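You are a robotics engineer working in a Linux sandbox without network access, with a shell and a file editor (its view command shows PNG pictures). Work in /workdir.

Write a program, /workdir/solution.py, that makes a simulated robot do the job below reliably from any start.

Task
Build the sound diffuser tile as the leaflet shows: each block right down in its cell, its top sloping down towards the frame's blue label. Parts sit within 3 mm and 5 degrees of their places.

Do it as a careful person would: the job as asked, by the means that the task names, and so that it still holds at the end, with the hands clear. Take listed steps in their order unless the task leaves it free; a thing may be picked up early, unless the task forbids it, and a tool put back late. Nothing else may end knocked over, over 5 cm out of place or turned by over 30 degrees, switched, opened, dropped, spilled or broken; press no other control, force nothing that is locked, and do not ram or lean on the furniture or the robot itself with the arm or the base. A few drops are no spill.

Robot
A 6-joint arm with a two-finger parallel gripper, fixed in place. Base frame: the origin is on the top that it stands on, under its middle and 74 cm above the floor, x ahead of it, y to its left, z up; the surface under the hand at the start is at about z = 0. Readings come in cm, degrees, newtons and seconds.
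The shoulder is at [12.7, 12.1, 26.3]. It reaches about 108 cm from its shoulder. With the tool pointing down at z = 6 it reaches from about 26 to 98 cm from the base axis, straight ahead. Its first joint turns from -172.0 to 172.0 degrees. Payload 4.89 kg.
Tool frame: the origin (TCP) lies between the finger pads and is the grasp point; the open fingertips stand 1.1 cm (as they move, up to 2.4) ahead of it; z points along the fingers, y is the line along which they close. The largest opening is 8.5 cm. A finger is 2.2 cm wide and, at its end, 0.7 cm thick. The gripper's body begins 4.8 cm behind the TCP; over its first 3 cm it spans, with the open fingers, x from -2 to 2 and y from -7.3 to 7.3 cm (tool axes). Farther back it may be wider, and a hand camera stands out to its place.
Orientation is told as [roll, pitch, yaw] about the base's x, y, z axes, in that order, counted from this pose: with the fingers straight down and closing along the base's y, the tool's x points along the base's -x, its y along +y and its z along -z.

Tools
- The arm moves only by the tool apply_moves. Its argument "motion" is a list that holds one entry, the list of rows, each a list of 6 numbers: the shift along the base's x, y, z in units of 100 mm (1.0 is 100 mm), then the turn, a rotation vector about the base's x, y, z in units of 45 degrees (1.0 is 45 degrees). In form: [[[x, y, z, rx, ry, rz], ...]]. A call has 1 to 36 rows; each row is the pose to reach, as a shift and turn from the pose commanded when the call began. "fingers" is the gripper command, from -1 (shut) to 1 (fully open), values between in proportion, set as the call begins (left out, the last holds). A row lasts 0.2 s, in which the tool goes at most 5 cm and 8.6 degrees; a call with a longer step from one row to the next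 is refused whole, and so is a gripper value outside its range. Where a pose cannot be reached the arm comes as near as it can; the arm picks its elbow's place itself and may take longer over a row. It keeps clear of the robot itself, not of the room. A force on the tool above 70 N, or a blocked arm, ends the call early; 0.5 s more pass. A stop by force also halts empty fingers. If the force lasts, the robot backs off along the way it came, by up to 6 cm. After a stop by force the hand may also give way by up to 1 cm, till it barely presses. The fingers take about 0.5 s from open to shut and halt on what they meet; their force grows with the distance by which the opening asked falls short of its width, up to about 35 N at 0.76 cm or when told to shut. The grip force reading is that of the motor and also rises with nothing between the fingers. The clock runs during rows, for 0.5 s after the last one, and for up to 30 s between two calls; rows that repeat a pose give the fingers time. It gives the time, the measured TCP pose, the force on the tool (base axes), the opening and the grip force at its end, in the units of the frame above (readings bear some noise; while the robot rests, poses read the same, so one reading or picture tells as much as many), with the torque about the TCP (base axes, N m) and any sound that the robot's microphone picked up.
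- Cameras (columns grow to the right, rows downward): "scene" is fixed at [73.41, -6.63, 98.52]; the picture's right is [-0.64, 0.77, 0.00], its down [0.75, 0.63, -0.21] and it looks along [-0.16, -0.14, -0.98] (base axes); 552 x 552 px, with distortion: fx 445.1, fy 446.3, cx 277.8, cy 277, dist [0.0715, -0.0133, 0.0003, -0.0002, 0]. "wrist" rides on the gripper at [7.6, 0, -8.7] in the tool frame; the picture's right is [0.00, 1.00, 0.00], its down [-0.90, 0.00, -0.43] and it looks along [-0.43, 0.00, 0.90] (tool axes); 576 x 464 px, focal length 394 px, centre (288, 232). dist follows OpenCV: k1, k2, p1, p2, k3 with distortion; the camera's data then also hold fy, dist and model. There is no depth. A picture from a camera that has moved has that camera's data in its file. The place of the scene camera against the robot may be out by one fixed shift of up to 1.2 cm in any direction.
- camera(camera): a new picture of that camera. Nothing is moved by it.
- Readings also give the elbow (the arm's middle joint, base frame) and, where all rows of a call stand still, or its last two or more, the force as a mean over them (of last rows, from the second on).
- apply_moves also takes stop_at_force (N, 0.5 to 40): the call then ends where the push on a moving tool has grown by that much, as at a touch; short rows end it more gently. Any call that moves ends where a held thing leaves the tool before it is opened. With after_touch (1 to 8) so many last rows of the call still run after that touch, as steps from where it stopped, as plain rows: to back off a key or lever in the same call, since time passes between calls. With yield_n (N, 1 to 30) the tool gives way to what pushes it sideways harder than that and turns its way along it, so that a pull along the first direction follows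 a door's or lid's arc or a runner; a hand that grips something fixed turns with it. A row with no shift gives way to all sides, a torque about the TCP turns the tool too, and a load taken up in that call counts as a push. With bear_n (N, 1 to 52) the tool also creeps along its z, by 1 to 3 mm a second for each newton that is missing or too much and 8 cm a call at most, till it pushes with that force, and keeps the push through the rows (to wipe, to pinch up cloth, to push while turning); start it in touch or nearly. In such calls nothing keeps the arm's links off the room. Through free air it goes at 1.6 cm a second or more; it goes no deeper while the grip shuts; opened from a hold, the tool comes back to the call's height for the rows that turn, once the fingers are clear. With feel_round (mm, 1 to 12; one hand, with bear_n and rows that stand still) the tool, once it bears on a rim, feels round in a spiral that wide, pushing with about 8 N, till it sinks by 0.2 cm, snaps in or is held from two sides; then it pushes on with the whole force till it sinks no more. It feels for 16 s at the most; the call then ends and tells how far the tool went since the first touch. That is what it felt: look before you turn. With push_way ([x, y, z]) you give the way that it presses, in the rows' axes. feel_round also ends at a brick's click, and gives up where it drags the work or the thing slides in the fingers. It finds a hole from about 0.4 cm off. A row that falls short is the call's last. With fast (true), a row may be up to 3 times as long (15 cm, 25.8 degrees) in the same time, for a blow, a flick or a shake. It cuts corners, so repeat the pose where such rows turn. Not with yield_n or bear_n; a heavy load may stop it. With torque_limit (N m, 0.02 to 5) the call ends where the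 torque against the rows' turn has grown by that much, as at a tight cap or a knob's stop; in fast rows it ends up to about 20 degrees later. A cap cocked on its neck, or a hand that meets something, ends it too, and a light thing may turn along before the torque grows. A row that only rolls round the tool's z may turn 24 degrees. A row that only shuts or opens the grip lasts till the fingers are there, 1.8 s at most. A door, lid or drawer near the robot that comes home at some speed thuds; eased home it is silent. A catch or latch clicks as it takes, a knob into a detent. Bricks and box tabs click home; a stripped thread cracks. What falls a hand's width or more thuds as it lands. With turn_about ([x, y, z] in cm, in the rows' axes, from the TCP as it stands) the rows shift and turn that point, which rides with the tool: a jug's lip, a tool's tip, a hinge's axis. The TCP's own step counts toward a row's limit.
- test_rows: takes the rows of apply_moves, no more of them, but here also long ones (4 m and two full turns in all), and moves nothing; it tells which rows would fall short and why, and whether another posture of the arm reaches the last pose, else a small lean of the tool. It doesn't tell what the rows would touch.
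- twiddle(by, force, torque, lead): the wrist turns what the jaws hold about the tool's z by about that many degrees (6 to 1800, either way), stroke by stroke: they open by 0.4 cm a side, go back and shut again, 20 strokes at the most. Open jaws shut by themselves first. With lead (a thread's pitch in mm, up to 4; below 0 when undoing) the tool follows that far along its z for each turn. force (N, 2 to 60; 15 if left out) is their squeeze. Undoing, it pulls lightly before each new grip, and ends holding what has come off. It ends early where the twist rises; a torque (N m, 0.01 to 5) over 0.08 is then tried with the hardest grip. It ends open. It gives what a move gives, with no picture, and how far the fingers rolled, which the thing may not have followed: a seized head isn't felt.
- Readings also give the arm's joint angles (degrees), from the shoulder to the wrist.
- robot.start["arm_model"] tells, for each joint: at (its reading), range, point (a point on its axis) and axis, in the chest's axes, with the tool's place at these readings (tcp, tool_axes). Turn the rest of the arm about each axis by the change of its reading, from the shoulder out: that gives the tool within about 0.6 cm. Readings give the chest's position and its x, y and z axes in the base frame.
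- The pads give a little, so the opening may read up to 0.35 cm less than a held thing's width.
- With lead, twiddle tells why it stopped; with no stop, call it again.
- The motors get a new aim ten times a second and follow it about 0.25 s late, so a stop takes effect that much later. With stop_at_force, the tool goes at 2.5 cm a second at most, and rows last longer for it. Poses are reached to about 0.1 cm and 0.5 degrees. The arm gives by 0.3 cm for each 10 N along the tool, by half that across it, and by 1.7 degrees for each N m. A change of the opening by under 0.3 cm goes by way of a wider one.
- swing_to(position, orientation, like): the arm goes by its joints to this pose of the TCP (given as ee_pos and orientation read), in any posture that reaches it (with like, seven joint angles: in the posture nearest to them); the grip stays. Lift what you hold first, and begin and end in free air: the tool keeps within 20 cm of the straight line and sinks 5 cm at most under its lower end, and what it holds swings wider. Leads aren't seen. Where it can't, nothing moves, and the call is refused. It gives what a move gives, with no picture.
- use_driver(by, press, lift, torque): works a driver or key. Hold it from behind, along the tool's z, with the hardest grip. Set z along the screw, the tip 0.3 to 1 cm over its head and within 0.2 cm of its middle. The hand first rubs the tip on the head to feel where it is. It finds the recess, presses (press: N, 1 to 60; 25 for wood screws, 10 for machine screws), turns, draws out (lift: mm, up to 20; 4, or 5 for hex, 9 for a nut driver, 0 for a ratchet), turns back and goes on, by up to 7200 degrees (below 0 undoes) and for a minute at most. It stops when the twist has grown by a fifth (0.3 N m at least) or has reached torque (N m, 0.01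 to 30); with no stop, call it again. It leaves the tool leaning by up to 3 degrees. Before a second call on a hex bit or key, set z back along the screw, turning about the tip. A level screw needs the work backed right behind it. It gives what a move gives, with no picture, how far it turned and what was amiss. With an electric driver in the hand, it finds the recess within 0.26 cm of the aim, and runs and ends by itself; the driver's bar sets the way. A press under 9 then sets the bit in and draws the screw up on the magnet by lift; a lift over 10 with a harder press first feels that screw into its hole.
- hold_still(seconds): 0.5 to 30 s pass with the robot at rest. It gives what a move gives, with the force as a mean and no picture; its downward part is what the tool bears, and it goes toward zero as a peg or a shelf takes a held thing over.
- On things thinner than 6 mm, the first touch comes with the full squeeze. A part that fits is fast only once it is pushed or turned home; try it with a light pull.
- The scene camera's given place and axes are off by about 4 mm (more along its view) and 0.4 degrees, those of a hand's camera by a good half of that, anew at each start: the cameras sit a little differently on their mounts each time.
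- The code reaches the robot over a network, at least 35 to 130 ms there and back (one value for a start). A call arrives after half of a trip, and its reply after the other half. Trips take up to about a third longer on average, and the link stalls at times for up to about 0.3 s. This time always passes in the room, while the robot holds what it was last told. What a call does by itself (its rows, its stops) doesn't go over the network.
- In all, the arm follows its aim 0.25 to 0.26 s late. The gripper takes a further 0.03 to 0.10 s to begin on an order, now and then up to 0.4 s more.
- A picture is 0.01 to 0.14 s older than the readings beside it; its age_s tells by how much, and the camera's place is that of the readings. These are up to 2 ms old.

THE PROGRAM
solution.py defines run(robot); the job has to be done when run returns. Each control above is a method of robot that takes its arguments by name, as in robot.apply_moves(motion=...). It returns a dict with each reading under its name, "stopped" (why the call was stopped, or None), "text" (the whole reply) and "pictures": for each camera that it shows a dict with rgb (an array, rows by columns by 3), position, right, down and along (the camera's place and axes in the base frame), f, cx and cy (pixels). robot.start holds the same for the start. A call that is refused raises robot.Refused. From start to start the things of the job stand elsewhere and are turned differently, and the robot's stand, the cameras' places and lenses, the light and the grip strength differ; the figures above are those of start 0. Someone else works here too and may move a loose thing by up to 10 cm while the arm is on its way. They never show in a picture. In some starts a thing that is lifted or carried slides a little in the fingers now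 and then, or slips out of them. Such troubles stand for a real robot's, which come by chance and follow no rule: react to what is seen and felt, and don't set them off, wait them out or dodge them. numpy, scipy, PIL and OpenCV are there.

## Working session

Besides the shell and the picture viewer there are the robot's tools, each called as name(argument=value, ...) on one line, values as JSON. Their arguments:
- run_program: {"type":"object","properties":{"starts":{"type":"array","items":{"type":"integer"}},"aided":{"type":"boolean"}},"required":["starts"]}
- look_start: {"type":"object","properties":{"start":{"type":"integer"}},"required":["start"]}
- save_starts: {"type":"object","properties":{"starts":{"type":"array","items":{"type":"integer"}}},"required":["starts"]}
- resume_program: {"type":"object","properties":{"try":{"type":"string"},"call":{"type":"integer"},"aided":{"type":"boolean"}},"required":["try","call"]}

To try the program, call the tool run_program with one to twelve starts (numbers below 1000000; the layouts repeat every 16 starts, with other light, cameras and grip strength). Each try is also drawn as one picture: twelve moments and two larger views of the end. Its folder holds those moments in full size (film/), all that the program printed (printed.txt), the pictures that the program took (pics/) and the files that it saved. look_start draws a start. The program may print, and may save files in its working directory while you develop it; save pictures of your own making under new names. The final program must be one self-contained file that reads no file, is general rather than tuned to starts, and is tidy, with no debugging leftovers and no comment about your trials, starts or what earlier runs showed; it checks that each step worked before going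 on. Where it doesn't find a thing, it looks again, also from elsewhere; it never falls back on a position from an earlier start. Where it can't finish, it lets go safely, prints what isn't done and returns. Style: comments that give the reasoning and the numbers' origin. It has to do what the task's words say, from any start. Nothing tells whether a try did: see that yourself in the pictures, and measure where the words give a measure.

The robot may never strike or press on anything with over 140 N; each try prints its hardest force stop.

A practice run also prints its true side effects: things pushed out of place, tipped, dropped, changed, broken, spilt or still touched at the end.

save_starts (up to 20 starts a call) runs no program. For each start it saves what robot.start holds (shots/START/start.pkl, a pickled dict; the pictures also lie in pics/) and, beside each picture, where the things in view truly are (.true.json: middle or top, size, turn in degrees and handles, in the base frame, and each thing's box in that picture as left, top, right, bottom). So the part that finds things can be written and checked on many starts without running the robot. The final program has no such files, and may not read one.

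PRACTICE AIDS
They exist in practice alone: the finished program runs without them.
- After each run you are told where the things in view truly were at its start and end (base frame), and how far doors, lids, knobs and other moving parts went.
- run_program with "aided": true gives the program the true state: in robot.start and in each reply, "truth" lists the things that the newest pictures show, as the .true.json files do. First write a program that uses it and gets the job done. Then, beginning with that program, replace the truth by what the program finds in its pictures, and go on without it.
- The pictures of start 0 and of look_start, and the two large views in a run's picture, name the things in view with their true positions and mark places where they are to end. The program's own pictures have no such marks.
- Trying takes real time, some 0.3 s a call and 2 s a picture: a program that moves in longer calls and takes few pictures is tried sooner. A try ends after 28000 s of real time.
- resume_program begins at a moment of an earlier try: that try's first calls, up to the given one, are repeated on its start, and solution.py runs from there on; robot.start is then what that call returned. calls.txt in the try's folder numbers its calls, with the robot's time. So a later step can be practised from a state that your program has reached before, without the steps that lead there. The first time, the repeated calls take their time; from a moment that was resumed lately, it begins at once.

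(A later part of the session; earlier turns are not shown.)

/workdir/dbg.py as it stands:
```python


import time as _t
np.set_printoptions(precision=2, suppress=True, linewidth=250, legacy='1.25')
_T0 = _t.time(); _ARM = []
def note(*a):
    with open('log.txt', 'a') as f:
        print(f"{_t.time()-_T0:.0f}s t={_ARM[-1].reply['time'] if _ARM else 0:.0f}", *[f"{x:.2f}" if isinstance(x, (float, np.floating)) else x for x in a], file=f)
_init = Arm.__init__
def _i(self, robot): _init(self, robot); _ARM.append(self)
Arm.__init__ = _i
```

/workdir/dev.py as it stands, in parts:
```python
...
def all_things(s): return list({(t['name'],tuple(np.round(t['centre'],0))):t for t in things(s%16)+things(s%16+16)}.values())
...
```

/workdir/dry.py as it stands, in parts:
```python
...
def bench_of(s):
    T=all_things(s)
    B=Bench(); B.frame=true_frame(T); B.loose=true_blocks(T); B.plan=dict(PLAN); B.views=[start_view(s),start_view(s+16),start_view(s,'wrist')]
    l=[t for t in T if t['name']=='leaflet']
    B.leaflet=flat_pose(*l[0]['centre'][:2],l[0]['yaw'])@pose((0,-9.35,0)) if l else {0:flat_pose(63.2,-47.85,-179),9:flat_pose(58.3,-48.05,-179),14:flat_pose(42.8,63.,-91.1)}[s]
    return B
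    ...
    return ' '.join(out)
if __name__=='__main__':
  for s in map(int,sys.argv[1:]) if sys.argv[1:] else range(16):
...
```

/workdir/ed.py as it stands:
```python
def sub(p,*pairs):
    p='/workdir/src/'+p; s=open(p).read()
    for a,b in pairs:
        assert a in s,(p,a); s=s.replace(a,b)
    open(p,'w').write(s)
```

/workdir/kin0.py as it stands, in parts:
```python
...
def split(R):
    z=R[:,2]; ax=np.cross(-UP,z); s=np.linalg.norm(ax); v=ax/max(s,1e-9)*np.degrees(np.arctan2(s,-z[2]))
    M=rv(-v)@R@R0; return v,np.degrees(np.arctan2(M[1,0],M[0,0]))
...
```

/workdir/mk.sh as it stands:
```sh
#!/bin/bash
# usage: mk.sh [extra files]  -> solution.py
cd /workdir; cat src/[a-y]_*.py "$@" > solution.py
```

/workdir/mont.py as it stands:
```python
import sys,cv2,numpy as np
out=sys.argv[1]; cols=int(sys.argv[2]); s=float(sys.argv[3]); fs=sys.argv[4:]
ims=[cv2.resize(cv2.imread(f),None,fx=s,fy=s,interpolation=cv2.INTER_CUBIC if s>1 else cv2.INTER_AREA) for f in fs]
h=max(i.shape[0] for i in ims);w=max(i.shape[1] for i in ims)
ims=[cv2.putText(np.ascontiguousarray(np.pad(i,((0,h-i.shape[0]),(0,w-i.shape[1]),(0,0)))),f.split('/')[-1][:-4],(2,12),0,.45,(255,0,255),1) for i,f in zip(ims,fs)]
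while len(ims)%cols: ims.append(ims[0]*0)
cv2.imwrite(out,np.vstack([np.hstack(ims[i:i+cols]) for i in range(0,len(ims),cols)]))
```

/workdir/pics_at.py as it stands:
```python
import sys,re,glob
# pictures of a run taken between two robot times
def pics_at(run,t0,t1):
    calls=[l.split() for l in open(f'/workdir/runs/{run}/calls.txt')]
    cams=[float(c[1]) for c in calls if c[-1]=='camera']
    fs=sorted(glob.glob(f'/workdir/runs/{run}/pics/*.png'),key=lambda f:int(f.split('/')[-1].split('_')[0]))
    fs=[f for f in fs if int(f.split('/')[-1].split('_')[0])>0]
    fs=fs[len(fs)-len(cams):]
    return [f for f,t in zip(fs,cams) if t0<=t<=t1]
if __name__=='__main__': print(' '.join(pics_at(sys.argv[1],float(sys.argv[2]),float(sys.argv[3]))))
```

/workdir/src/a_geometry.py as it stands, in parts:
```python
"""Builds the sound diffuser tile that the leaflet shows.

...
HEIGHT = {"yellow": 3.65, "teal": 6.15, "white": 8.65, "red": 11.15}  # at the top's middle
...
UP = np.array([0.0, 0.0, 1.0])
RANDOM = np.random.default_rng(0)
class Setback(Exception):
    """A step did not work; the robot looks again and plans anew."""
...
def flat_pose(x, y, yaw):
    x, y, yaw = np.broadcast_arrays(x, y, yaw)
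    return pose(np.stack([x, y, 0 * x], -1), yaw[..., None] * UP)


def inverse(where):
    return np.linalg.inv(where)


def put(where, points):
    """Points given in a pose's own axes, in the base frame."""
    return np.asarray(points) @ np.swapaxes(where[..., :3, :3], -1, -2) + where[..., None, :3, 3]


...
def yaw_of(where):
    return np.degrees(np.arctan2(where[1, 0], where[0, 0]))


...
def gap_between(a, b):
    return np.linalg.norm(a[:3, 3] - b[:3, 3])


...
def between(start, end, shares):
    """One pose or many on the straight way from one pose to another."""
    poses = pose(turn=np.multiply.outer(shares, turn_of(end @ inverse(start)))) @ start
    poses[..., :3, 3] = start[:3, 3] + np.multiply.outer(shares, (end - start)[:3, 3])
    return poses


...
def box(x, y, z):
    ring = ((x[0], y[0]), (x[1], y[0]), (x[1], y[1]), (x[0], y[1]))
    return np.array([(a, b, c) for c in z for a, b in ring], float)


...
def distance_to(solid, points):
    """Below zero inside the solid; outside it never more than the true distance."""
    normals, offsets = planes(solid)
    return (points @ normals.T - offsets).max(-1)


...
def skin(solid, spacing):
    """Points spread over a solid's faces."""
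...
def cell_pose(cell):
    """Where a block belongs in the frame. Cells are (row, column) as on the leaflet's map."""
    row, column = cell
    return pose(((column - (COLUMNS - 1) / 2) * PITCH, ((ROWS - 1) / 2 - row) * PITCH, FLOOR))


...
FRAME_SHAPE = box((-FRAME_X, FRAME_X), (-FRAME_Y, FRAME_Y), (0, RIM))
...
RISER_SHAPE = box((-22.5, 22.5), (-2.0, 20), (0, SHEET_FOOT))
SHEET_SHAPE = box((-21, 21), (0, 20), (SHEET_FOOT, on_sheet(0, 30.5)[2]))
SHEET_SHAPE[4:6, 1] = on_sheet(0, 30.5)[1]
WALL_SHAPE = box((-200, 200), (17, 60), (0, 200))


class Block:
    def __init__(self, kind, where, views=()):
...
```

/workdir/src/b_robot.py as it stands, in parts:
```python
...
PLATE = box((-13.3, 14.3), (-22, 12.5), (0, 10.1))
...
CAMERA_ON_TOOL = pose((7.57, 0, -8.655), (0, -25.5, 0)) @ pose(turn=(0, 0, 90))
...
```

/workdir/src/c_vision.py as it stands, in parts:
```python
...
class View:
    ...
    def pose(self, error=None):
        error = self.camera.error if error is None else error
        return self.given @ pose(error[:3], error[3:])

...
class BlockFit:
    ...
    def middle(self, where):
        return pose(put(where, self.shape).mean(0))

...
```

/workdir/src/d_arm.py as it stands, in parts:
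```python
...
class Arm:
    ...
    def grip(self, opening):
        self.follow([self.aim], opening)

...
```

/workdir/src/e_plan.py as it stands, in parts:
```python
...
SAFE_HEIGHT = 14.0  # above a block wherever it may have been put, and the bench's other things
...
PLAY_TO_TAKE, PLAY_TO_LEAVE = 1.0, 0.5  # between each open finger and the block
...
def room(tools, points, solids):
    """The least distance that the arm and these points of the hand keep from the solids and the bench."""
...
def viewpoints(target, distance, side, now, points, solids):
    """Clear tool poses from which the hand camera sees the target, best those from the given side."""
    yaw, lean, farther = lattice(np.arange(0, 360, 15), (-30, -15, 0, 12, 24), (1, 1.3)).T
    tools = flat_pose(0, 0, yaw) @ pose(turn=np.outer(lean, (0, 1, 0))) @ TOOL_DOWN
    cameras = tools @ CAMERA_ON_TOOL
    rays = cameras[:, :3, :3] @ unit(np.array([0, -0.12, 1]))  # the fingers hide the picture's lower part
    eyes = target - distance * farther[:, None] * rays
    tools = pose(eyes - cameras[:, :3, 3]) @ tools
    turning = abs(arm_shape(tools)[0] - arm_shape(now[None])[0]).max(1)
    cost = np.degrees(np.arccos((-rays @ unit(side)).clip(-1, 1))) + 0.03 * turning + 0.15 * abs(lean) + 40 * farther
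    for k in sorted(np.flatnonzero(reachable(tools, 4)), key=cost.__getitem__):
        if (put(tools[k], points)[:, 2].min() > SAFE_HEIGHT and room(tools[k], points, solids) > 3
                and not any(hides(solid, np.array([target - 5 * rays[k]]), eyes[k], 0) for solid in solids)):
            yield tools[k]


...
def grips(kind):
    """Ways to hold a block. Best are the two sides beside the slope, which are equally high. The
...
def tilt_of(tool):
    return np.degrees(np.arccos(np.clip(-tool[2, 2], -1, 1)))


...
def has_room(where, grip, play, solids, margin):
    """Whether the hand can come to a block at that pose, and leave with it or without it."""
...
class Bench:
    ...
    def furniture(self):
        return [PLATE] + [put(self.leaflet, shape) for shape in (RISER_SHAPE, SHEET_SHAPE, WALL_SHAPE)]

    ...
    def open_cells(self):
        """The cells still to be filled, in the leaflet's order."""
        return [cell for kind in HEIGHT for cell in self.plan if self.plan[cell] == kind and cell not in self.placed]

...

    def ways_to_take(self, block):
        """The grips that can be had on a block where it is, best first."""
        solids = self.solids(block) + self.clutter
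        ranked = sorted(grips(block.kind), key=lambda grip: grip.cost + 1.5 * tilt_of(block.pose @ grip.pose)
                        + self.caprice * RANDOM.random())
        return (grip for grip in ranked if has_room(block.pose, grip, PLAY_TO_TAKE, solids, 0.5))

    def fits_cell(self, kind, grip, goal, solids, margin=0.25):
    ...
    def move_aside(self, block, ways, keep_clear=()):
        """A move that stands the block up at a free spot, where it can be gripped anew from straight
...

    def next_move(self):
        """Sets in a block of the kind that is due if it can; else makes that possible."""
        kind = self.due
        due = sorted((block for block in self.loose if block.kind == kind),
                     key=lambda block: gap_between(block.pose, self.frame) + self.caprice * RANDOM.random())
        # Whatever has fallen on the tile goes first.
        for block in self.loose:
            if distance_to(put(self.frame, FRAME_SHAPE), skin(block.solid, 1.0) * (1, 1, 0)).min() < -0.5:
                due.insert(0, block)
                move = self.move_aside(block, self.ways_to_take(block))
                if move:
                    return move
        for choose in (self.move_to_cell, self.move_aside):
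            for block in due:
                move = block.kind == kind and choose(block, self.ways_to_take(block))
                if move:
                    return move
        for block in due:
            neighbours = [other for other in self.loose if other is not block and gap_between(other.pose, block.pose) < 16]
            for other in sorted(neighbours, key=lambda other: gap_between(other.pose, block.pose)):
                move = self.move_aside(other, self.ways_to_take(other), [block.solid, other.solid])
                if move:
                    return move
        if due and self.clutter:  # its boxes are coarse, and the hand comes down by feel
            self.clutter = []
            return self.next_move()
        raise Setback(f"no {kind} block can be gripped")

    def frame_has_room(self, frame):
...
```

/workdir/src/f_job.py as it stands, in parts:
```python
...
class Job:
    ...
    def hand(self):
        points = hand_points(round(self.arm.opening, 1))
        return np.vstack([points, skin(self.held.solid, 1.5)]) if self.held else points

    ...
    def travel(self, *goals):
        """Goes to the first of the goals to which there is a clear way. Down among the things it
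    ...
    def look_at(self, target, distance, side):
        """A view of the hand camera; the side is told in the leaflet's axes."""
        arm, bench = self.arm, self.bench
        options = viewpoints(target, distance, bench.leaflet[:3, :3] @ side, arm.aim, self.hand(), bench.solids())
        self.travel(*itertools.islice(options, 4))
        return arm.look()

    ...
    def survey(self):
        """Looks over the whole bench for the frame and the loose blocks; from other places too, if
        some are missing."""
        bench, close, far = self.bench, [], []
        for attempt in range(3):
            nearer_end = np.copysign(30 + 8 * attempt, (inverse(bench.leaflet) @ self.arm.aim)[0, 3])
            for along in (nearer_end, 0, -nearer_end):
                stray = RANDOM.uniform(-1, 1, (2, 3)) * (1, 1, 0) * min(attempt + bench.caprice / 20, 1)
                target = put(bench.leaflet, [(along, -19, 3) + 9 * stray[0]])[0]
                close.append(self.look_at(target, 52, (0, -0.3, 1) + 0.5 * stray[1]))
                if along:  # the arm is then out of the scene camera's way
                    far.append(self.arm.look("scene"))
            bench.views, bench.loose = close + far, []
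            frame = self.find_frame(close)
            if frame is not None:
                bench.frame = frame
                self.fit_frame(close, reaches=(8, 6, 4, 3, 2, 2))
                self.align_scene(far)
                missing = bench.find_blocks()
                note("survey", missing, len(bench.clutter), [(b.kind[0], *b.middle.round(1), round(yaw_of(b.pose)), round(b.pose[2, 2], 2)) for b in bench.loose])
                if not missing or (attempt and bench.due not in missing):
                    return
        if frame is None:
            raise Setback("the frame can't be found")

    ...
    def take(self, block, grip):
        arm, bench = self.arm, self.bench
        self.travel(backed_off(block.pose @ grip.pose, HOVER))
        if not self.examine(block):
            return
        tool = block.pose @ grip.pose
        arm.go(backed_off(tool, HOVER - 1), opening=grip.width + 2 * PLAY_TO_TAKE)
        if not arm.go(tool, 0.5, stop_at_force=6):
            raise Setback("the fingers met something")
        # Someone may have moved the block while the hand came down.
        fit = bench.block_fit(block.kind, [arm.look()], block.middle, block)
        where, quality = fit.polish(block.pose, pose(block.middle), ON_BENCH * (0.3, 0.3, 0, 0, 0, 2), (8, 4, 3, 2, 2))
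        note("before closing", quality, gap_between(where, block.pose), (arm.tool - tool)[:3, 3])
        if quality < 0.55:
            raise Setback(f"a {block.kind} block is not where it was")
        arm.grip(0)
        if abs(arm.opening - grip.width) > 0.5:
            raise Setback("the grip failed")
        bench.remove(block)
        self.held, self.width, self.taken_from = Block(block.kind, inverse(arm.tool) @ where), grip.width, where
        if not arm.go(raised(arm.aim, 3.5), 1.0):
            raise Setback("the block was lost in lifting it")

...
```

```bash
cd /workdir && python - <<'E'
exec(open('dry.py').read().split("if __name__")[0])
names={}
for s in range(16):
    B=bench_of(s); base=inverse(B.leaflet)[:2,3]
    T=all_things(s); o=[]
    for t in T:
        if 'diffuser' not in t['name']:
            p=put(inverse(B.leaflet),[t['centre']])[0]; names.setdefault(t['name'],[]).append((s,*p.round(),*t['size']))
    bl=np.array([put(inverse(B.leaflet),[b.middle])[0] for b in B.loose])
    print(s,'base',base.round(),'blocks x',bl[:,0].min().round(),bl[:,0].max().round(),'y',bl[:,1].min().round(),bl[:,1].max().round())
for n,v in names.items(): print(n,len(v),[tuple(float(x) for x in w) for w in v[:3]])
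E
P=runs/015_start0/pics; python mont.py v/a.png 4 0.75 $(python pics_at.py 015_start0 560 720 | tr ' ' '\n' | grep wrist | awk 'NR%3==0 || NR%9==1' | head -12)
```

```text
0 base [ 62. -49.] blocks x -30.0 38.0 y -35.0 -5.0
1 base [ 57. -49.] blocks x -40.0 28.0 y -36.0 -6.0
2 base [ 57. -49.] blocks x -30.0 31.0 y -42.0 -5.0
3 base [ 49. -43.] blocks x -31.0 37.0 y -37.0 -6.0
4 base [-44. -46.] blocks x -31.0 30.0 y -37.0 2.0
5 base [ 58. -48.] blocks x -31.0 31.0 y -40.0 -2.0
6 base [ 69. -47.] blocks x -32.0 36.0 y -37.0 -8.0
7 base [ 69. -46.] blocks x -29.0 30.0 y -40.0 -5.0
8 base [ 45. -50.] blocks x -33.0 32.0 y -32.0 -5.0
9 base [ 57. -49.] blocks x -33.0 27.0 y -34.0 -5.0
10 base [ 61. -46.] blocks x -31.0 32.0 y -37.0 1.0
11 base [ 58. -48.] blocks x -31.0 30.0 y -29.0 -6.0
12 base [ 53. -48.] blocks x -34.0 31.0 y -38.0 -4.0
13 base [ 57. -50.] blocks x -38.0 35.0 y -32.0 -7.0
14 base [ 64. -42.] blocks x -32.0 28.0 y -35.0 -5.0
15 base [ 62. -49.] blocks x -27.0 30.0 y -37.0 -9.0
valve shield 14 [(0.0, 47.0, -11.0, 3.0, 2.8, 2.8, 5.4), (0.0, 54.0, -11.0, 3.0, 2.8, 2.8, 5.4), (0.0, 61.0, -11.0, 3.0, 2.8, 2.8, 5.4)]
output valve 12 [(0.0, 46.0, -20.0, 5.0, 3.3, 3.2, 9.5), (1.0, 46.0, -20.0, 5.0, 3.3, 3.2, 9.5), (2.0, 47.0, -20.0, 5.0, 3.3, 3.2, 9.5)]
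rectifier valve 9 [(0.0, 53.0, -20.0, 6.0, 3.9, 3.8, 9.9), (2.0, 53.0, -20.0, 6.0, 3.9, 3.8, 9.9), (5.0, 53.0, -19.0, 6.0, 3.9, 3.8, 9.9)]
leaflet 13 [(1.0, 0.0, 9.0, 20.0, 42.0, 19.3, 26.5), (2.0, 0.0, 9.0, 20.0, 42.0, 19.3, 26.5), (3.0, 0.0, 9.0, 20.0, 42.0, 19.3, 26.5)]
small valve 10 [(2.0, 49.0, -26.0, 4.0, 2.0, 2.0, 5.5), (4.0, 49.0, -28.0, 4.0, 2.0, 2.0, 5.5), (6.0, 50.0, -24.0, 4.0, 2.0, 2.0, 5.5)]
valve rack 2 [(10.0, 56.0, -20.0, 1.0, 20.0, 11.0, 1.8), (14.0, 55.0, -21.0, 1.0, 20.0, 11.0, 1.8)]
```

View /workdir/v/a.png

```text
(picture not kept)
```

```bash
cd /workdir && python - <<'E'
from ed import sub
sub('b_robot.py' if 'WALL_SHAPE =' in open('/workdir/src/b_robot.py').read() else 'a_geometry.py',
('''WALL_SHAPE = box((-200, 200), (17, 60), (0, 200))
''','''WALL_SHAPE = box((-200, 200), (17, 60), (0, 200))
# Other jobs' leaflets stand along the same wall, from about 55 cm to either side.
NEIGHBOUR_SHAPES = [box(x, (-3, 20), (0, 35)) for x in ((-200, -53), (53, 200))]
'''))
sub('e_plan.py',
('''        return [PLATE] + [put(self.leaflet, shape) for shape in (RISER_SHAPE, SHEET_SHAPE, WALL_SHAPE)]''',
'''        return [PLATE, *put(self.leaflet, [RISER_SHAPE, SHEET_SHAPE, WALL_SHAPE, *NEIGHBOUR_SHAPES])]'''),
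('''        if (put(tools[k], points)[:, 2].min() > SAFE_HEIGHT and room''','''        if (put(tools[k], points)[:, 2].min() > max(SAFE_HEIGHT, distance / 2) and room'''))
sub('f_job.py',
('itertools.islice(options, 4)','itertools.islice(options, 16)'),
('np.copysign(30 + 8 * attempt,','np.copysign(30 + 3 * attempt,'))
E
python t27.py; ./mk.sh dbg.py
```

```text
0 0 0 0 0 0 | 0 0 0(12) 0(47) 0 0 0 0 0(62) | 0 0 0.3s
1 0 0 0 0 0 | 0 0 0 0(28) 0 0 5(27) 0 0(21) | 0 0 0.8s
2 0 0 0 0 0 | 0 0 0 0(21) 0 0 0(20) 0 0(31) | 0 0 0.3s
3 0 0 0 0 0 | 2 0 0 0 0 0(69) 0(15) 0 0(16) | 0 0 0.8s
4 0 0 0 0 0 | 0 0 0 0 0 0(29) 0(28) 0 0 | 0 0 0.3s
5 0 0 0 0 0 | 0 0 0 0(28) 0 0 0 0 0(36) | 0 0 0.3s
6 0 0 0 0 0 | 0 0 0(13) 0(37) 0 0 0 0 0(22) | 0 0 0.3s
7 0 0 0 0 0 | 0 0 0(14) 0(22) 0 0 0(16) 0 0(27) | 0 0 0.3s
8 0 0 0 0 0 | 0 0 0 0 0 0(13) 0 0 0 | 0 0 0.3s
9 0 0 0 0 0 | 0 0 0 0 0 0 0 0 0(25) | 0 0 0.3s
10 0 0 0 0 0 | 0 0 0(18) 0 0 0 0(12) 0 0(47) | 0 0 0.3s
11 0 0 0 0 0 | 0 0 0(17) 0(36) 0 0 0 0 0 | 0 0 0.3s
12 0 0 0 0 0 | 0 0 0 0 0 0 0 0 0 | 0 0 0.3s
13 0 0 0 0 0 | 0 0 0 0(22) 0 0 0 0 0 | 0 0 0.3s
14 0 0 0 0 0 | 0 0 0(14) 0(46) 0 1 3(26) 0 0(39) | 0 0 0.7s
15 0 0 0 0 0 | 0 0 0(12) 0 0 0 0(25) 0 0(18) | 0 0 0.3s
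```

run_program(starts=[3,9])

```text
start 3: the program ran to its end; ended at 689 s after 322 calls; force stops 0; side effects: none; picture: runs/018_start3/film.png
truly, at the start (base frame, cm): diffuser frame middle [14.2, -57.0, 1.3], turned 137.0 degrees; short diffuser block middle [32.7, -41.3, 2.3], turned -113.0 degrees; short diffuser block middle [10.4, -30.5, 2.3], turned 104.0 degrees; medium diffuser block middle [24.1, -31.8, 3.5], turned -51.0 degrees; medium diffuser block middle [42.3, -65.6, 3.5], turned 0.0 degrees; medium diffuser block middle [4.0, -35.0, 3.5], turned 58.0 degrees; tall diffuser block middle [27.3, -65.9, 4.8], turned 134.0 degrees; tall diffuser block middle [-10.1, -27.3, 4.8], turned 17.0 degrees; tall diffuser block middle [31.8, -71.9, 4.8], turned 36.0 degrees; tallest diffuser block middle [-6.7, -44.8, 6.0], turned 108.0 degrees; tallest diffuser block middle [32.3, -80.8, 6.0], turned -38.0 degrees; leaflet middle [-2.2, -71.5, 20.3], turned 135.0 degrees
truly, at the end (base frame, cm): diffuser frame middle [14.3, -56.9, 1.3], turned 136.0 degrees; short diffuser block middle [12.7, -62.2, 3.4], turned 137.0 degrees; short diffuser block middle [19.5, -55.1, 3.4], turned 136.0 degrees; medium diffuser block middle [12.6, -55.3, 4.6], turned 137.0 degrees; medium diffuser block middle [23.0, -58.5, 4.6], turned 136.0 degrees; medium diffuser block middle [5.7, -55.4, 4.6], turned 137.0 degrees; tall diffuser block middle [16.3, -65.5, 5.9], turned 136.0 degrees; tall diffuser block middle [9.1, -51.9, 5.9], turned 136.0 degrees; tall diffuser block middle [16.0, -51.7, 5.9], turned 136.0 degrees; tallest diffuser block middle [16.1, -58.6, 7.1], turned 136.0 degrees; tallest diffuser block middle [9.3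, -58.8, 7.1], turned 136.0 degrees; leaflet middle [-2.2, -71.5, 20.3], turned 135.0 degrees
Looking again: the arm was stopped on its way.
Looking again: a teal block is not where it was.
Looking again: the block was lost in lifting it.
Looking again: no white block can be gripped.
Looking again: a white block is not where it was.
Looking again: a white block is not where it was.
The tile is built.

start 9: the program ran to its end; ended at 518 s after 224 calls; force stops 0; side effects: none; picture: runs/018_start9/film.png
truly, at the start (base frame, cm): diffuser frame middle [59.4, -38.8, 1.3], turned 80.0 degrees; short diffuser block middle [69.8, -15.6, 2.3], turned -125.0 degrees; short diffuser block middle [30.4, -15.0, 2.3], turned -148.0 degrees; medium diffuser block middle [44.4, -22.6, 3.5], turned 132.0 degrees; medium diffuser block middle [85.3, -24.1, 3.5], turned 122.0 degrees; medium diffuser block middle [41.9, -33.3, 3.5], turned 90.0 degrees; tall diffuser block middle [74.6, -32.7, 4.8], turned -154.0 degrees; tall diffuser block middle [32.2, -43.7, 4.8], turned 87.0 degrees; tall diffuser block middle [78.9, -40.5, 4.8], turned 16.0 degrees; tallest diffuser block middle [41.6, -42.9, 6.0], turned 144.0 degrees; tallest diffuser block middle [90.9, -37.0, 6.0], turned -172.0 degrees
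truly, at the end (base frame, cm): diffuser frame middle [59.3, -34.4, 1.3], turned 97.0 degrees; short diffuser block middle [54.8, -37.4, 3.4], turned 97.0 degrees; short diffuser block middle [64.4, -36.2, 3.4], turned 97.0 degrees; medium diffuser block middle [59.1, -32.0, 4.6], turned 97.0 degrees; medium diffuser block middle [65.1, -41.1, 4.6], turned 97.0 degrees; medium diffuser block middle [53.6, -27.7, 4.6], turned 97.0 degrees; tall diffuser block middle [63.9, -31.4, 5.9], turned 97.0 degrees; tall diffuser block middle [58.5, -27.1, 5.9], turned 97.0 degrees; tall diffuser block middle [55.4, -42.2, 5.9], turned 97.0 degrees; tallest diffuser block middle [54.2, -32.6, 7.1], turned 97.0 degrees; tallest diffuser block middle [59.6, -36.8, 7.1], turned 97.0 degrees; leaflet middle [58.4, -57.4, 20.3], turned -179.0 degrees
The tile is built.
```

```bash
cd /workdir; grep -v "  first\|  push\| frame \|cameras\| seat \|^[a-z]" runs/018_start3/log.txt | cut -c1-290 | sed -n 8,200p
```

```text
95s t=89 in (0, 1) -0.01 [0.22 2.92 8.6 ]
109s t=104 examine yellow 0.84 0.83 0.09 0.40 1.00 0.00
112s t=110 before closing 0.81 0.01 [ 0.02 -0.01 -0.21]
126s t=121 hold 0.83 [0.56 0.06 2.22] 2.97
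129s t=125 down 0.37 [0.3 0.3 1.5]
134s t=128 examine yellow 0.81 0.81 0.05 0.66 1.00 0.00
139s t=133 examine yellow 0.81 0.83 0.04 0.78 1.00 0.00
143s t=140 before closing 0.79 0.01 [-0.01  0.09  0.03]
155s t=150 hold 0.85 [-0.04 -0.06  0.09] 0.90
161s t=157 in (2, 1) -0.13 [-0.66  1.52  7.08]
169s t=167 examine teal 0.85 0.86 0.08 0.41 1.00 0.00
173s t=172 before closing 0.81 0.07 [-0.13 -0.04 -0.15]
186s t=184 hold 0.88 [-0.1   0.09  0.15] 0.84
198s t=196 in (0, 3) -0.16 [-0.79  1.    6.19]
207s t=204 examine teal 0.87 0.90 0.16 89.86 1.00 0.00
211s t=211 examine teal 0.87 0.88 0.02 0.09 1.00 0.00
215s t=216 before closing 0.86 0.06 [-0.05  0.01 -0.08]
230s t=229 hold 0.90 [0.07 0.   0.32] 0.28
241s t=239 in (1, 2) 0.13 [0.46 2.56 8.03]
250s t=246 examine teal 0.85 0.89 0.09 89.86 1.00 0.00
258s t=256 examine teal 0.84 0.88 0.10 0.25 1.00 0.00
263s t=262 before closing 0.11 0.11 [-0.04 -0.03 -0.05]
263s t=262 SETBACK a teal block is not where it was None [ 42.28 -65.57   6.55] 
285s t=284 survey [] 22 [('r', -6.6, -44.9, 5.6, 108, 1.0), ('r', 32.2, -80.9, 5.6, -38, 1.0), ('t', 43.8, -56.8, 3.1, -2, 1.0), ('w', 31.8, -71.9, 4.3, 37, 1.0), ('w', 27.3, -65.9, 4.3, 134, 1.0), ('w', -10.0, -27.3, 4.3, 16, 1.0)]
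291s t=294 examine teal 0.85 0.89 0.08 0.49 1.00 0.00
294s t=299 before closing 0.85 0.01 [-0.03  0.04 -0.02]
297s t=303 SETBACK the block was lost in lifting it stopped in row 5: the held thing left the tool; the commanded pose is now the measured one [ 43.88 -56.7   10.03] 
315s t=320 survey [] 10 [('r', 32.3, -80.8, 5.6, -38, 1.0), ('r', -6.7, -44.8, 5.6, 108, 1.0), ('t', 43.8, -56.5, 3.1, 1, 1.0), ('w', 31.8, -71.9, 4.3, 36, 1.0), ('w', 27.3, -65.9, 4.3, 132, 1.0), ('w', -10.1, -27.3, 4.3, 17, 1.0)]
323s t=329 examine teal 0.90 0.93 0.10 0.27 1.00 0.00
328s t=335 before closing 0.85 0.06 [-0.02 -0.02  0.12]
343s t=348 hold 0.96 [-0.06  0.02  0.02] 0.60
351s t=356 in (2, 0) -0.06 [-0.58  2.3   7.03]
361s t=367 examine white 0.89 0.94 0.04 1.43 1.00 0.00
365s t=373 before closing 0.88 0.02 [ 0.02 -0.02 -0.19]
377s t=382 hold 0.93 [-0.03  0.06  0.06] 0.54
384s t=388 in (0, 0) -0.03 [0.5 0.3 0.6]
392s t=396 examine white 0.89 0.92 0.03 0.12 1.00 0.00
396s t=402 before closing 0.84 0.07 [0.04 0.02 0.05]
408s t=412 hold 0.95 [-0.06 -0.07  0.03] 0.64
415s t=420 in (2, 2) -0.02 [-0.8 -0.4  0.6]
420s t=424 SETBACK no white block can be gripped None [ 15.96 -51.77  17.4 ] 
438s t=438 survey [] 8 [('r', 32.2, -80.9, 5.6, -38, 1.0), ('r', -6.7, -44.8, 5.6, 108, 1.0), ('w', -10.2, -27.3, 4.3, 17, 1.0)]
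452s t=451 examine white 0.77 0.63 0.19 0.54 1.00 0.00
458s t=459 before closing 0.52 0.22 [-0.01 -0.03  0.03]
458s t=459 SETBACK a white block is not where it was None [ -9.69 -27.55   7.5 ] 
481s t=476 survey [] 12 [('r', 32.3, -80.9, 5.6, -38, 1.0), ('r', -6.7, -44.9, 5.6, 111, 1.0), ('w', -10.2, -27.3, 4.3, 17, 1.0)]
496s t=491 examine white 0.74 0.64 0.06 0.10 1.00 0.00
502s t=499 before closing 0.53 0.05 [ 0.01 -0.    0.05]
502s t=499 SETBACK a white block is not where it was None [ -9.55 -27.61   7.52] 
527s t=520 survey [] 12 [('r', 32.3, -80.9, 5.6, -37, 1.0), ('r', -6.8, -44.9, 5.6, 108, 1.0), ('w', -10.1, -27.3, 4.3, 18, 1.0)]
539s t=534 examine white 0.89 0.91 0.06 0.54 1.00 0.00
545s t=540 before closing 0.84 0.00 [ 0.02 -0.11  0.03]
560s t=551 hold 0.87 [-0.2  -0.02  0.01] 1.43
565s t=556 down 0.17 [0.5 0.9 0. ]
569s t=559 examine white 0.94 0.94 0.15 0.56 1.00 0.00
573s t=564 examine white 0.91 0.87 0.03 0.10 1.00 0.00
578s t=569 before closing 0.74 0.04 [ 0.03  0.04 -0.01]
588s t=577 hold 0.96 [0.04 0.08 0.62] 1.15
599s t=586 in (1, 3) 0.02 [-1.3  0.2  0.4]
607s t=594 examine red 0.83 0.90 0.11 0.99 1.00 0.00
610s t=599 before closing 0.86 0.03 [0.02 0.03 0.01]
623s t=610 hold 0.95 [0.02 0.02 1.09] 0.36
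633s t=620 in (0, 2) -0.08 [-0.3  0.5 -0.8]
641s t=628 examine red 0.86 0.91 0.20 0.59 1.00 0.00
647s t=633 before closing 0.83 0.13 [ 0.03 -0.07  0.03]
662s t=645 hold 0.89 [-0.03  0.1   0.05] 0.34
668s t=650 down 0.12 [0.1 0.3 0.5]
672s t=653 examine red 0.89 0.89 0.15 0.08 1.00 0.00
676s t=656 examine red 0.90 0.92 0.03 0.24 1.00 0.00
681s t=662 before closing 0.89 0.02 [ 0.1  -0.01  0.11]
689s t=669 hold 0.96 [-0.01  0.14  0.05] 0.33
700s t=679 in (1, 1) -0.09 [-0.2  0.2  0.8]
```

```bash
cd /workdir && grep  "first\|push\|pull\|down\|fit" runs/018_start9/log.txt | cut -c1-200; grep "first\|push" runs/018_start3/log.txt | cut -c1-200
```

```text
46s t=40 pull 4.40 16.00
117s t=111   first 1.17 [ 0.1  -0.02] [-0.3 -0.3 -0.7]
120s t=113   push {} -0.10
155s t=151 down 0.09 [0.9 0.3 0.5]
183s t=182   first 1.28 [-0.02  0.02] [0.1 0.4 0.4]
186s t=185   push {} -0.01
221s t=222   first 1.33 [-0.1   0.05] [ 0.4 -0.8 -1.2]
225s t=225   push {} -0.04
264s t=264   first -0.03 [0.02 0.04] [0.6 0.  1.6]
296s t=295   first -0.06 [0.01 0.03] [0.7 1.5 2. ]
333s t=328   first -0.03 [-0.04  0.05] [-0.2  0.7  0.6]
378s t=374   first -0.03 [-0.04 -0.01] [ 0.8 -0.5  1.8]
413s t=404   first 1.58 [0.02 0.05] [-0.5  0.  -0.3]
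416s t=406   push {} 0.40
446s t=423   push {'feel_round': 4} 0.38
464s t=434   first 1.24 [-0.01 -0.01] [-0.1 -0.9 -1.5]
468s t=437   push {} -0.04
508s t=467   first -0.06 [-0.02  0.  ] [ 0.  -0.8 -0.6]
552s t=502   first 0.00 [0.02 0.05] [-0.6  0.6  0.8]
92s t=86   first 1.32 [0.03 0.03] [0.7 0.1 0.4]
95s t=89   push {} -0.01
158s t=154   first 1.31 [ 0.06 -0.07] [-0.7 -1.   0. ]
161s t=157   push {} -0.13
190s t=188   first 1.27 [-0.11 -0.04] [-0.6 -0.6  1. ]
192s t=191   push {} 1.16
198s t=196   push {'feel_round': 4} -0.16
237s t=236   first 1.38 [-0.04 -0.01] [-0.1  0.5  0. ]
241s t=239   push {} 0.13
347s t=353   first 1.22 [-0.05  0.08] [-0.4  0.6  0.1]
351s t=356   push {} -0.06
384s t=388   first -0.03 [0.02 0.06] [0.5 0.3 0.6]
415s t=420   first -0.02 [-0.01  0.02] [-0.8 -0.4  0.6]
599s t=586   first 0.02 [-0.02 -0.01] [-1.3  0.2  0.4]
633s t=620   first -0.08 [-0.08  0.05] [-0.3  0.5 -0.8]
700s t=679   first -0.09 [0.02 0.09] [-0.2  0.2  0.8]
```

```bash
cd /workdir && awk '$1+0>=395 && $1+0<=475' runs/018_start9/log.txt | cut -c1-200; python mont.py v/a.png 4 0.75 $(python pics_at.py 018_start3 449 460) $(python pics_at.py 018_start3 533 552 ) $(python pics_at.py 018_start9 400 432)
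```

```text
397s t=388 before closing 0.83 0.03 [0.13 0.03 0.09]
406s t=395 hold 0.98 [ 0.04 -0.06  0.02] 0.36
406s t=395 frame 0.75 [-0.05 -0.13] 0.02
413s t=404   first 1.58 [0.02 0.05] [-0.5  0.  -0.3]
416s t=406   push {} 0.40
446s t=423   push {'feel_round': 4} 0.38
446s t=423 in (1, 3) 0.38 [-0.75  0.56  7.3 ]
454s t=426 hold 0.95 [-0.03 -0.01  0.38] 0.87
454s t=426 frame 0.73 [0.06 0.1 ] 0.04
464s t=434   first 1.24 [-0.01 -0.01] [-0.1 -0.9 -1.5]
468s t=437   push {} -0.04
468s t=437 in (1, 3) -0.04 [-2.04  1.    7.42]
473s t=440 frame 0.71 [ 0.01 -0.01] 0.03
473s t=440 seat (1, 3) 0.96 (0.98946404, 1.0) [-0.01  0.01 -0.01] 0.51 [0.96 0.77 0.74 0.77]
```

View /workdir/v/a.png

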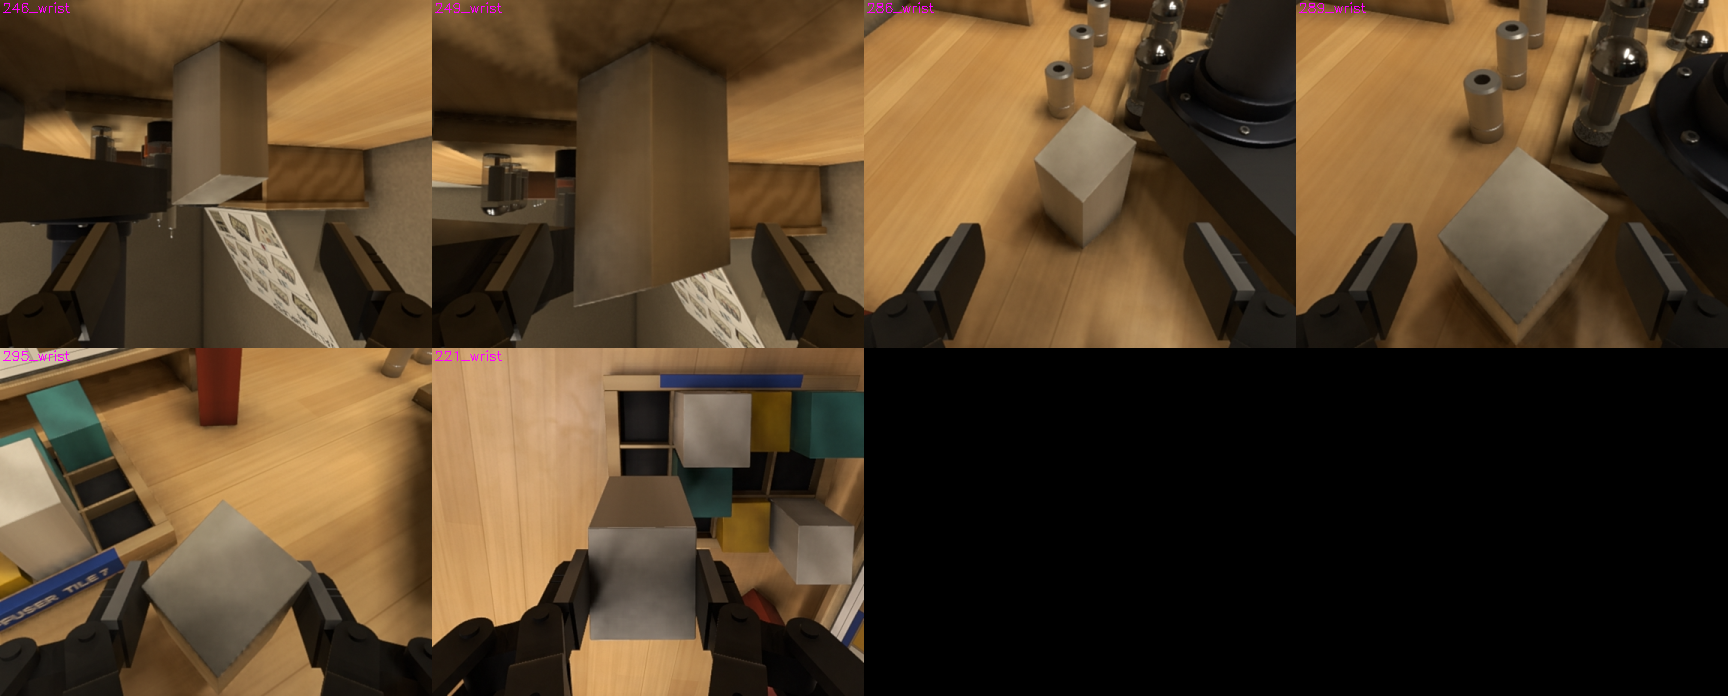

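```bash
cd /workdir && python - <<'E'
from ed import sub
sub('e_plan.py',
('''    def ways_to_take(self, block):
        """The grips that can be had on a block where it is, best first."""
        solids = self.solids(block) + self.clutter
        ranked = sorted(grips(block.kind), key=lambda grip: grip.cost + 1.5 * tilt_of(block.pose @ grip.pose)
                        + self.caprice * RANDOM.random())
        return (grip for grip in ranked if has_room(block.pose, grip, PLAY_TO_TAKE, solids, 0.5))
''','''    def ways_to_take(self, block, tight=False):
        """The grips that can be had on a block where it is, best first. From above the camera sees
        the block's lit top. A tight grip ignores the clutter, whose boxes are coarse."""
        def cost(grip):
            tool = block.pose @ grip.pose
            return grip.cost + 1.5 * tilt_of(tool) + 0.4 * tilt_of(tool @ CAMERA_ON_TOOL) + self.caprice * RANDOM.random()

        solids, margin = (self.solids(block), 0.15) if tight else (self.solids(block) + self.clutter, 0.5)
        return (grip for grip in sorted(grips(block.kind), key=cost) if has_room(block.pose, grip, PLAY_TO_TAKE, solids, margin))
'''),
('''    def next_move(self):
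        """Sets in a block of the kind that is due if it can; else makes that possible."""
        kind = self.due
        due = sorted((block for block in self.loose if block.kind == kind),
                     key=lambda block: gap_between(block.pose, self.frame) + self.caprice * RANDOM.random())
        # Whatever has fallen on the tile goes first.
        for block in self.loose:
            if distance_to(put(self.frame, FRAME_SHAPE), skin(block.solid, 1.0) * (1, 1, 0)).min() < -0.5:
                due.insert(0, block)
                move = self.move_aside(block, self.ways_to_take(block))
                if move:
                    return move
        for choose in (self.move_to_cell, self.move_aside):
            for block in due:
                move = block.kind == kind and choose(block, self.ways_to_take(block))
                if move:
                    return move
        for block in due:
            neighbours = [other for other in self.loose if other is not block and gap_between(other.pose, block.pose) < 16]
            for other in sorted(neighbours, key=lambda other: gap_between(other.pose, block.pose)):
                move = self.move_aside(other, self.ways_to_take(other), [block.solid, other.solid])
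                if move:
                    return move
        if due and self.clutter:  # its boxes are coarse, and the hand comes down by feel
            self.clutter = []
            return self.next_move()
        raise Setback(f"no {kind} block can be gripped")
''','''    def useful_moves(self):
        """Best first: clear the tile of whatever has fallen on it; set in a block of the kind that is
        due; bring one to where it can be gripped for that; clear away its neighbours. None where a
        move isn't possible."""
        due = sorted((block for block in self.loose if block.kind == self.due),
                     key=lambda block: gap_between(block.pose, self.frame) + self.caprice * RANDOM.random())
        on_tile = [block for block in self.loose
                   if distance_to(put(self.frame, FRAME_SHAPE), skin(block.solid, 1.0) * (1, 1, 0)).min() < -0.5]
        for block, tight in itertools.product(on_tile, (False, True)):
            yield self.move_aside(block, self.ways_to_take(block, tight))
        for tight in (False, True):
            for choose, block in itertools.product((self.move_to_cell, self.move_aside), due):
                yield choose(block, self.ways_to_take(block, tight))
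            for block in on_tile + due:
                for other in sorted(self.loose, key=lambda other: gap_between(other.pose, block.pose))[1:]:
                    if gap_between(other.pose, block.pose) < 16:
                        yield self.move_aside(other, self.ways_to_take(other, tight), [block.solid, other.solid])

    def next_move(self):
        move = next(filter(None, self.useful_moves()), None)
        if not move:
            raise Setback(f"no {self.due} block can be gripped")
        return move
'''))
sub('f_job.py',('''        if quality < 0.55:
            raise Setback(f"a {block.kind} block is not where it was")
        arm.grip(0)''','''        if quality < 0.45:
            raise Setback(f"a {block.kind} block is not where it was")
        arm.grip(0)'''))
E
cat > t28.py <<'E'
exec(open('dry.py').read().split("if __name__")[0])
B=bench_of(3); B.loose=[b for b in B.loose if b.kind=='red' or b.middle[0]<-9]; W=[b for b in B.loose if b.kind=='white'][0]; p0=W.pose
for i in range(12):
    W.pose=p0@flat_pose(*RANDOM.normal(size=3)*(.15,.15,1.2)) if i<8 else p0@flat_pose(*RANDOM.normal(size=3)*(1,1,20))
    print(W.pose[:2,3],round(yaw_of(W.pose)),[[(g.cost,round(tilt_of(W.pose@g.pose)),round(tilt_of(W.pose@g.pose@CAMERA_ON_TOOL))) for g in B.ways_to_take(W,t)] for t in (0,1)])
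E
python t28.py; python dry.py
```

```text
[-10.08 -27.31] 18 [[(100, 60, 34), (100, 60, 85)], [(100, 60, 34), (112, 60, 34), (100, 60, 85)]]
[ -9.99 -27.46] 17 [[(100, 60, 35), (112, 60, 35), (100, 60, 86)], [(100, 60, 35), (112, 60, 35), (100, 60, 86)]]
[-10.06 -27.25] 16 [[(100, 60, 34), (112, 60, 34), (100, 60, 85)], [(100, 60, 34), (112, 60, 34), (100, 60, 85)]]
[-10.03 -27.4 ] 15 [[(100, 60, 34), (112, 60, 34), (100, 60, 85)], [(100, 60, 34), (112, 60, 34), (100, 60, 85)]]
[-10.2  -27.42] 17 [[(100, 60, 35), (112, 60, 35), (100, 60, 86)], [(100, 60, 35), (112, 60, 35), (100, 60, 86)]]
[-10.18 -27.14] 18 [[], [(100, 60, 34), (112, 60, 34), (100, 60, 85)]]
[-10.1  -27.19] 17 [[], [(100, 60, 34), (112, 60, 34), (100, 60, 85)]]
[-10.03 -27.29] 18 [[], [(100, 60, 34), (112, 60, 34), (100, 60, 85)]]
[-10.37 -28.71] 29 [[], [(100, 60, 35), (112, 60, 35), (100, 60, 86)]]
[-11.35 -26.62] -7 [[], []]
[-11.44 -26.87] -19 [[], []]
[-10.36 -27.79] 11 [[(100, 60, 34), (112, 60, 34), (100, 60, 85)], [(100, 60, 34), (112, 60, 34), (100, 60, 85)]]
0 10 y y t t#20 t w#20 w/15 w r r 10 1.2s
1 10 y y t t t w w w r R>#20/30 r 10 1.4s
2 10 y y t t/15 t w w w r r 10 0.8s
3 10 y Y>/15 y t/15 t t w w W>#100/60 w r R>/45 r 10 3.8s
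4 10 PULL(0.9,16) y y t t t w w#20 w r r 10 1.1s
5 10 PULL(3.4,8) y Y> y t t t w w#20 w r r/15 10 2.2s
6 10 PULL(0.9,8) y y t t/15 t w/15 w/15 w r R>/45 r 10 1.5s
7 10 PULL(1.4,16) y y t t t w w#20/15 w r r/15 10 1.2s
8 10 PULL(0.9,0) y y t t t w#20 w w#20 r r 10 1.2s
9 10 PULL(4.4,16) y Y>/15 y t#20 t t w w w r r/15 10 3.7s
10 10 y y t t t w w w#20 r r 10 0.9s
11 9 y y t t t w w 7 0.8s
12 10 y y t t t w w w r r#20/15 10 0.9s
13 10 y Y>/15 y t t t w w w r r#20/15 10 2.0s
14 10 y y t t t#20/15 w w W>#100/15 w r R>#20/30 r 10 2.1s
15 10 y Y>#20 y t/15 t t w w/15 w r r 10 2.4s
```

```bash
cd /workdir && cat > t29.py <<'E'
exec(open('dry.py').read().split("if __name__")[0])
R=np.random.default_rng(0); bad=[]; n=0; rs=[]
for s in range(16):
    B=bench_of(s); rs+=[np.linalg.norm(b.middle[:2]) for b in B.loose]
print('radius range',np.sort(rs)[:5],np.sort(rs)[-8:])
for s in range(16):
    B=bench_of(s); B.loose=[]
    for i in range(90):
        kind=R.choice(list(HEIGHT)); p=B.leaflet@flat_pose(R.uniform(-38,38),R.uniform(-42,2),R.uniform(0,360)); b=Block(kind,p)
        r=np.linalg.norm(p[:2,3])
        if not 28<r<103 or min(distance_to(x,skin(b.solid,1.)).min() for x in B.solids())<1.5: continue
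        n+=1; B.loose=[b]
        if next(B.ways_to_take(b,True),None) is None: bad.append((s,kind,*p[:2,3].round().tolist(),round(r),round(yaw_of(p)%90),put(inverse(B.leaflet),[p[:3,3]])[0][:2].round().tolist()))
        B.loose=[]
print(n,len(bad)); [print(*b) for b in bad]
E
time python t29.py
```

```text
radius range [29.11 32.22 32.24 33.9  34.22] [ 97.9   97.97  98.14 100.59 101.05 102.75 104.53 108.05]
924 1
5 yellow 86.0 -50.0 99 18 [-28.0, 2.0]
real	0m18.905s
user	0m18.988s
sys	0m0.243s
```

```bash
cd /workdir && cat > harness.py <<'E'

_take = Job.take
_state = {'n': 0, 'rng': None, 'done': set()}
def _dropping_take(self, block, grip):
    _take(self, block, grip)
    if not self.held: return
    st, arm, bench = _state, self.arm, self.bench
    if st['rng'] is None: st['rng'] = np.random.default_rng(int(abs(arm.cameras['wrist'].error[0]) * 1e6))
    R, n = st['rng'], len(bench.placed)
    if n not in DROPS or n in st['done']: return
    st['done'].add(n)
    where, height = DROPS[n]
    cell = [c for c in bench.open_cells() if bench.plan[c] == block.kind][0]
    goal = bench.frame @ cell_pose(cell)
    for _ in range(30):
        if where == 'tile': at = goal @ flat_pose(*R.uniform(-1, 1, 3) * (2.5, 2.5, 30))
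        else: at = between(self.taken_from, goal, R.uniform(0.1, 0.5))
        at = pose(at[:3, 3] * (1, 1, 0) + height * UP) @ pose(turn=np.r_[R.normal(size=2) * 7, 0]) @ pose(-at[:3, 3]) @ at
        try:
            if room(at @ inverse(self.held.pose), self.hand(), bench.solids()) < 0.5: continue
            self.travel(at @ inverse(self.held.pose)); break
        except Setback: pass
    note("HARNESS drop", block.kind, where, height)
    arm.grip(8.5); arm.grip(0)
    raise Setback("the block slipped out")
Job.take = _dropping_take
E
cat > drops1.py <<'E'
DROPS = {0: ('tile', 5), 2: ('bench', 15), 5: ('tile', 15), 8: ('bench', 15)}
E
./mk.sh dbg.py harness.py drops1.py
```

```text
(no output)
```

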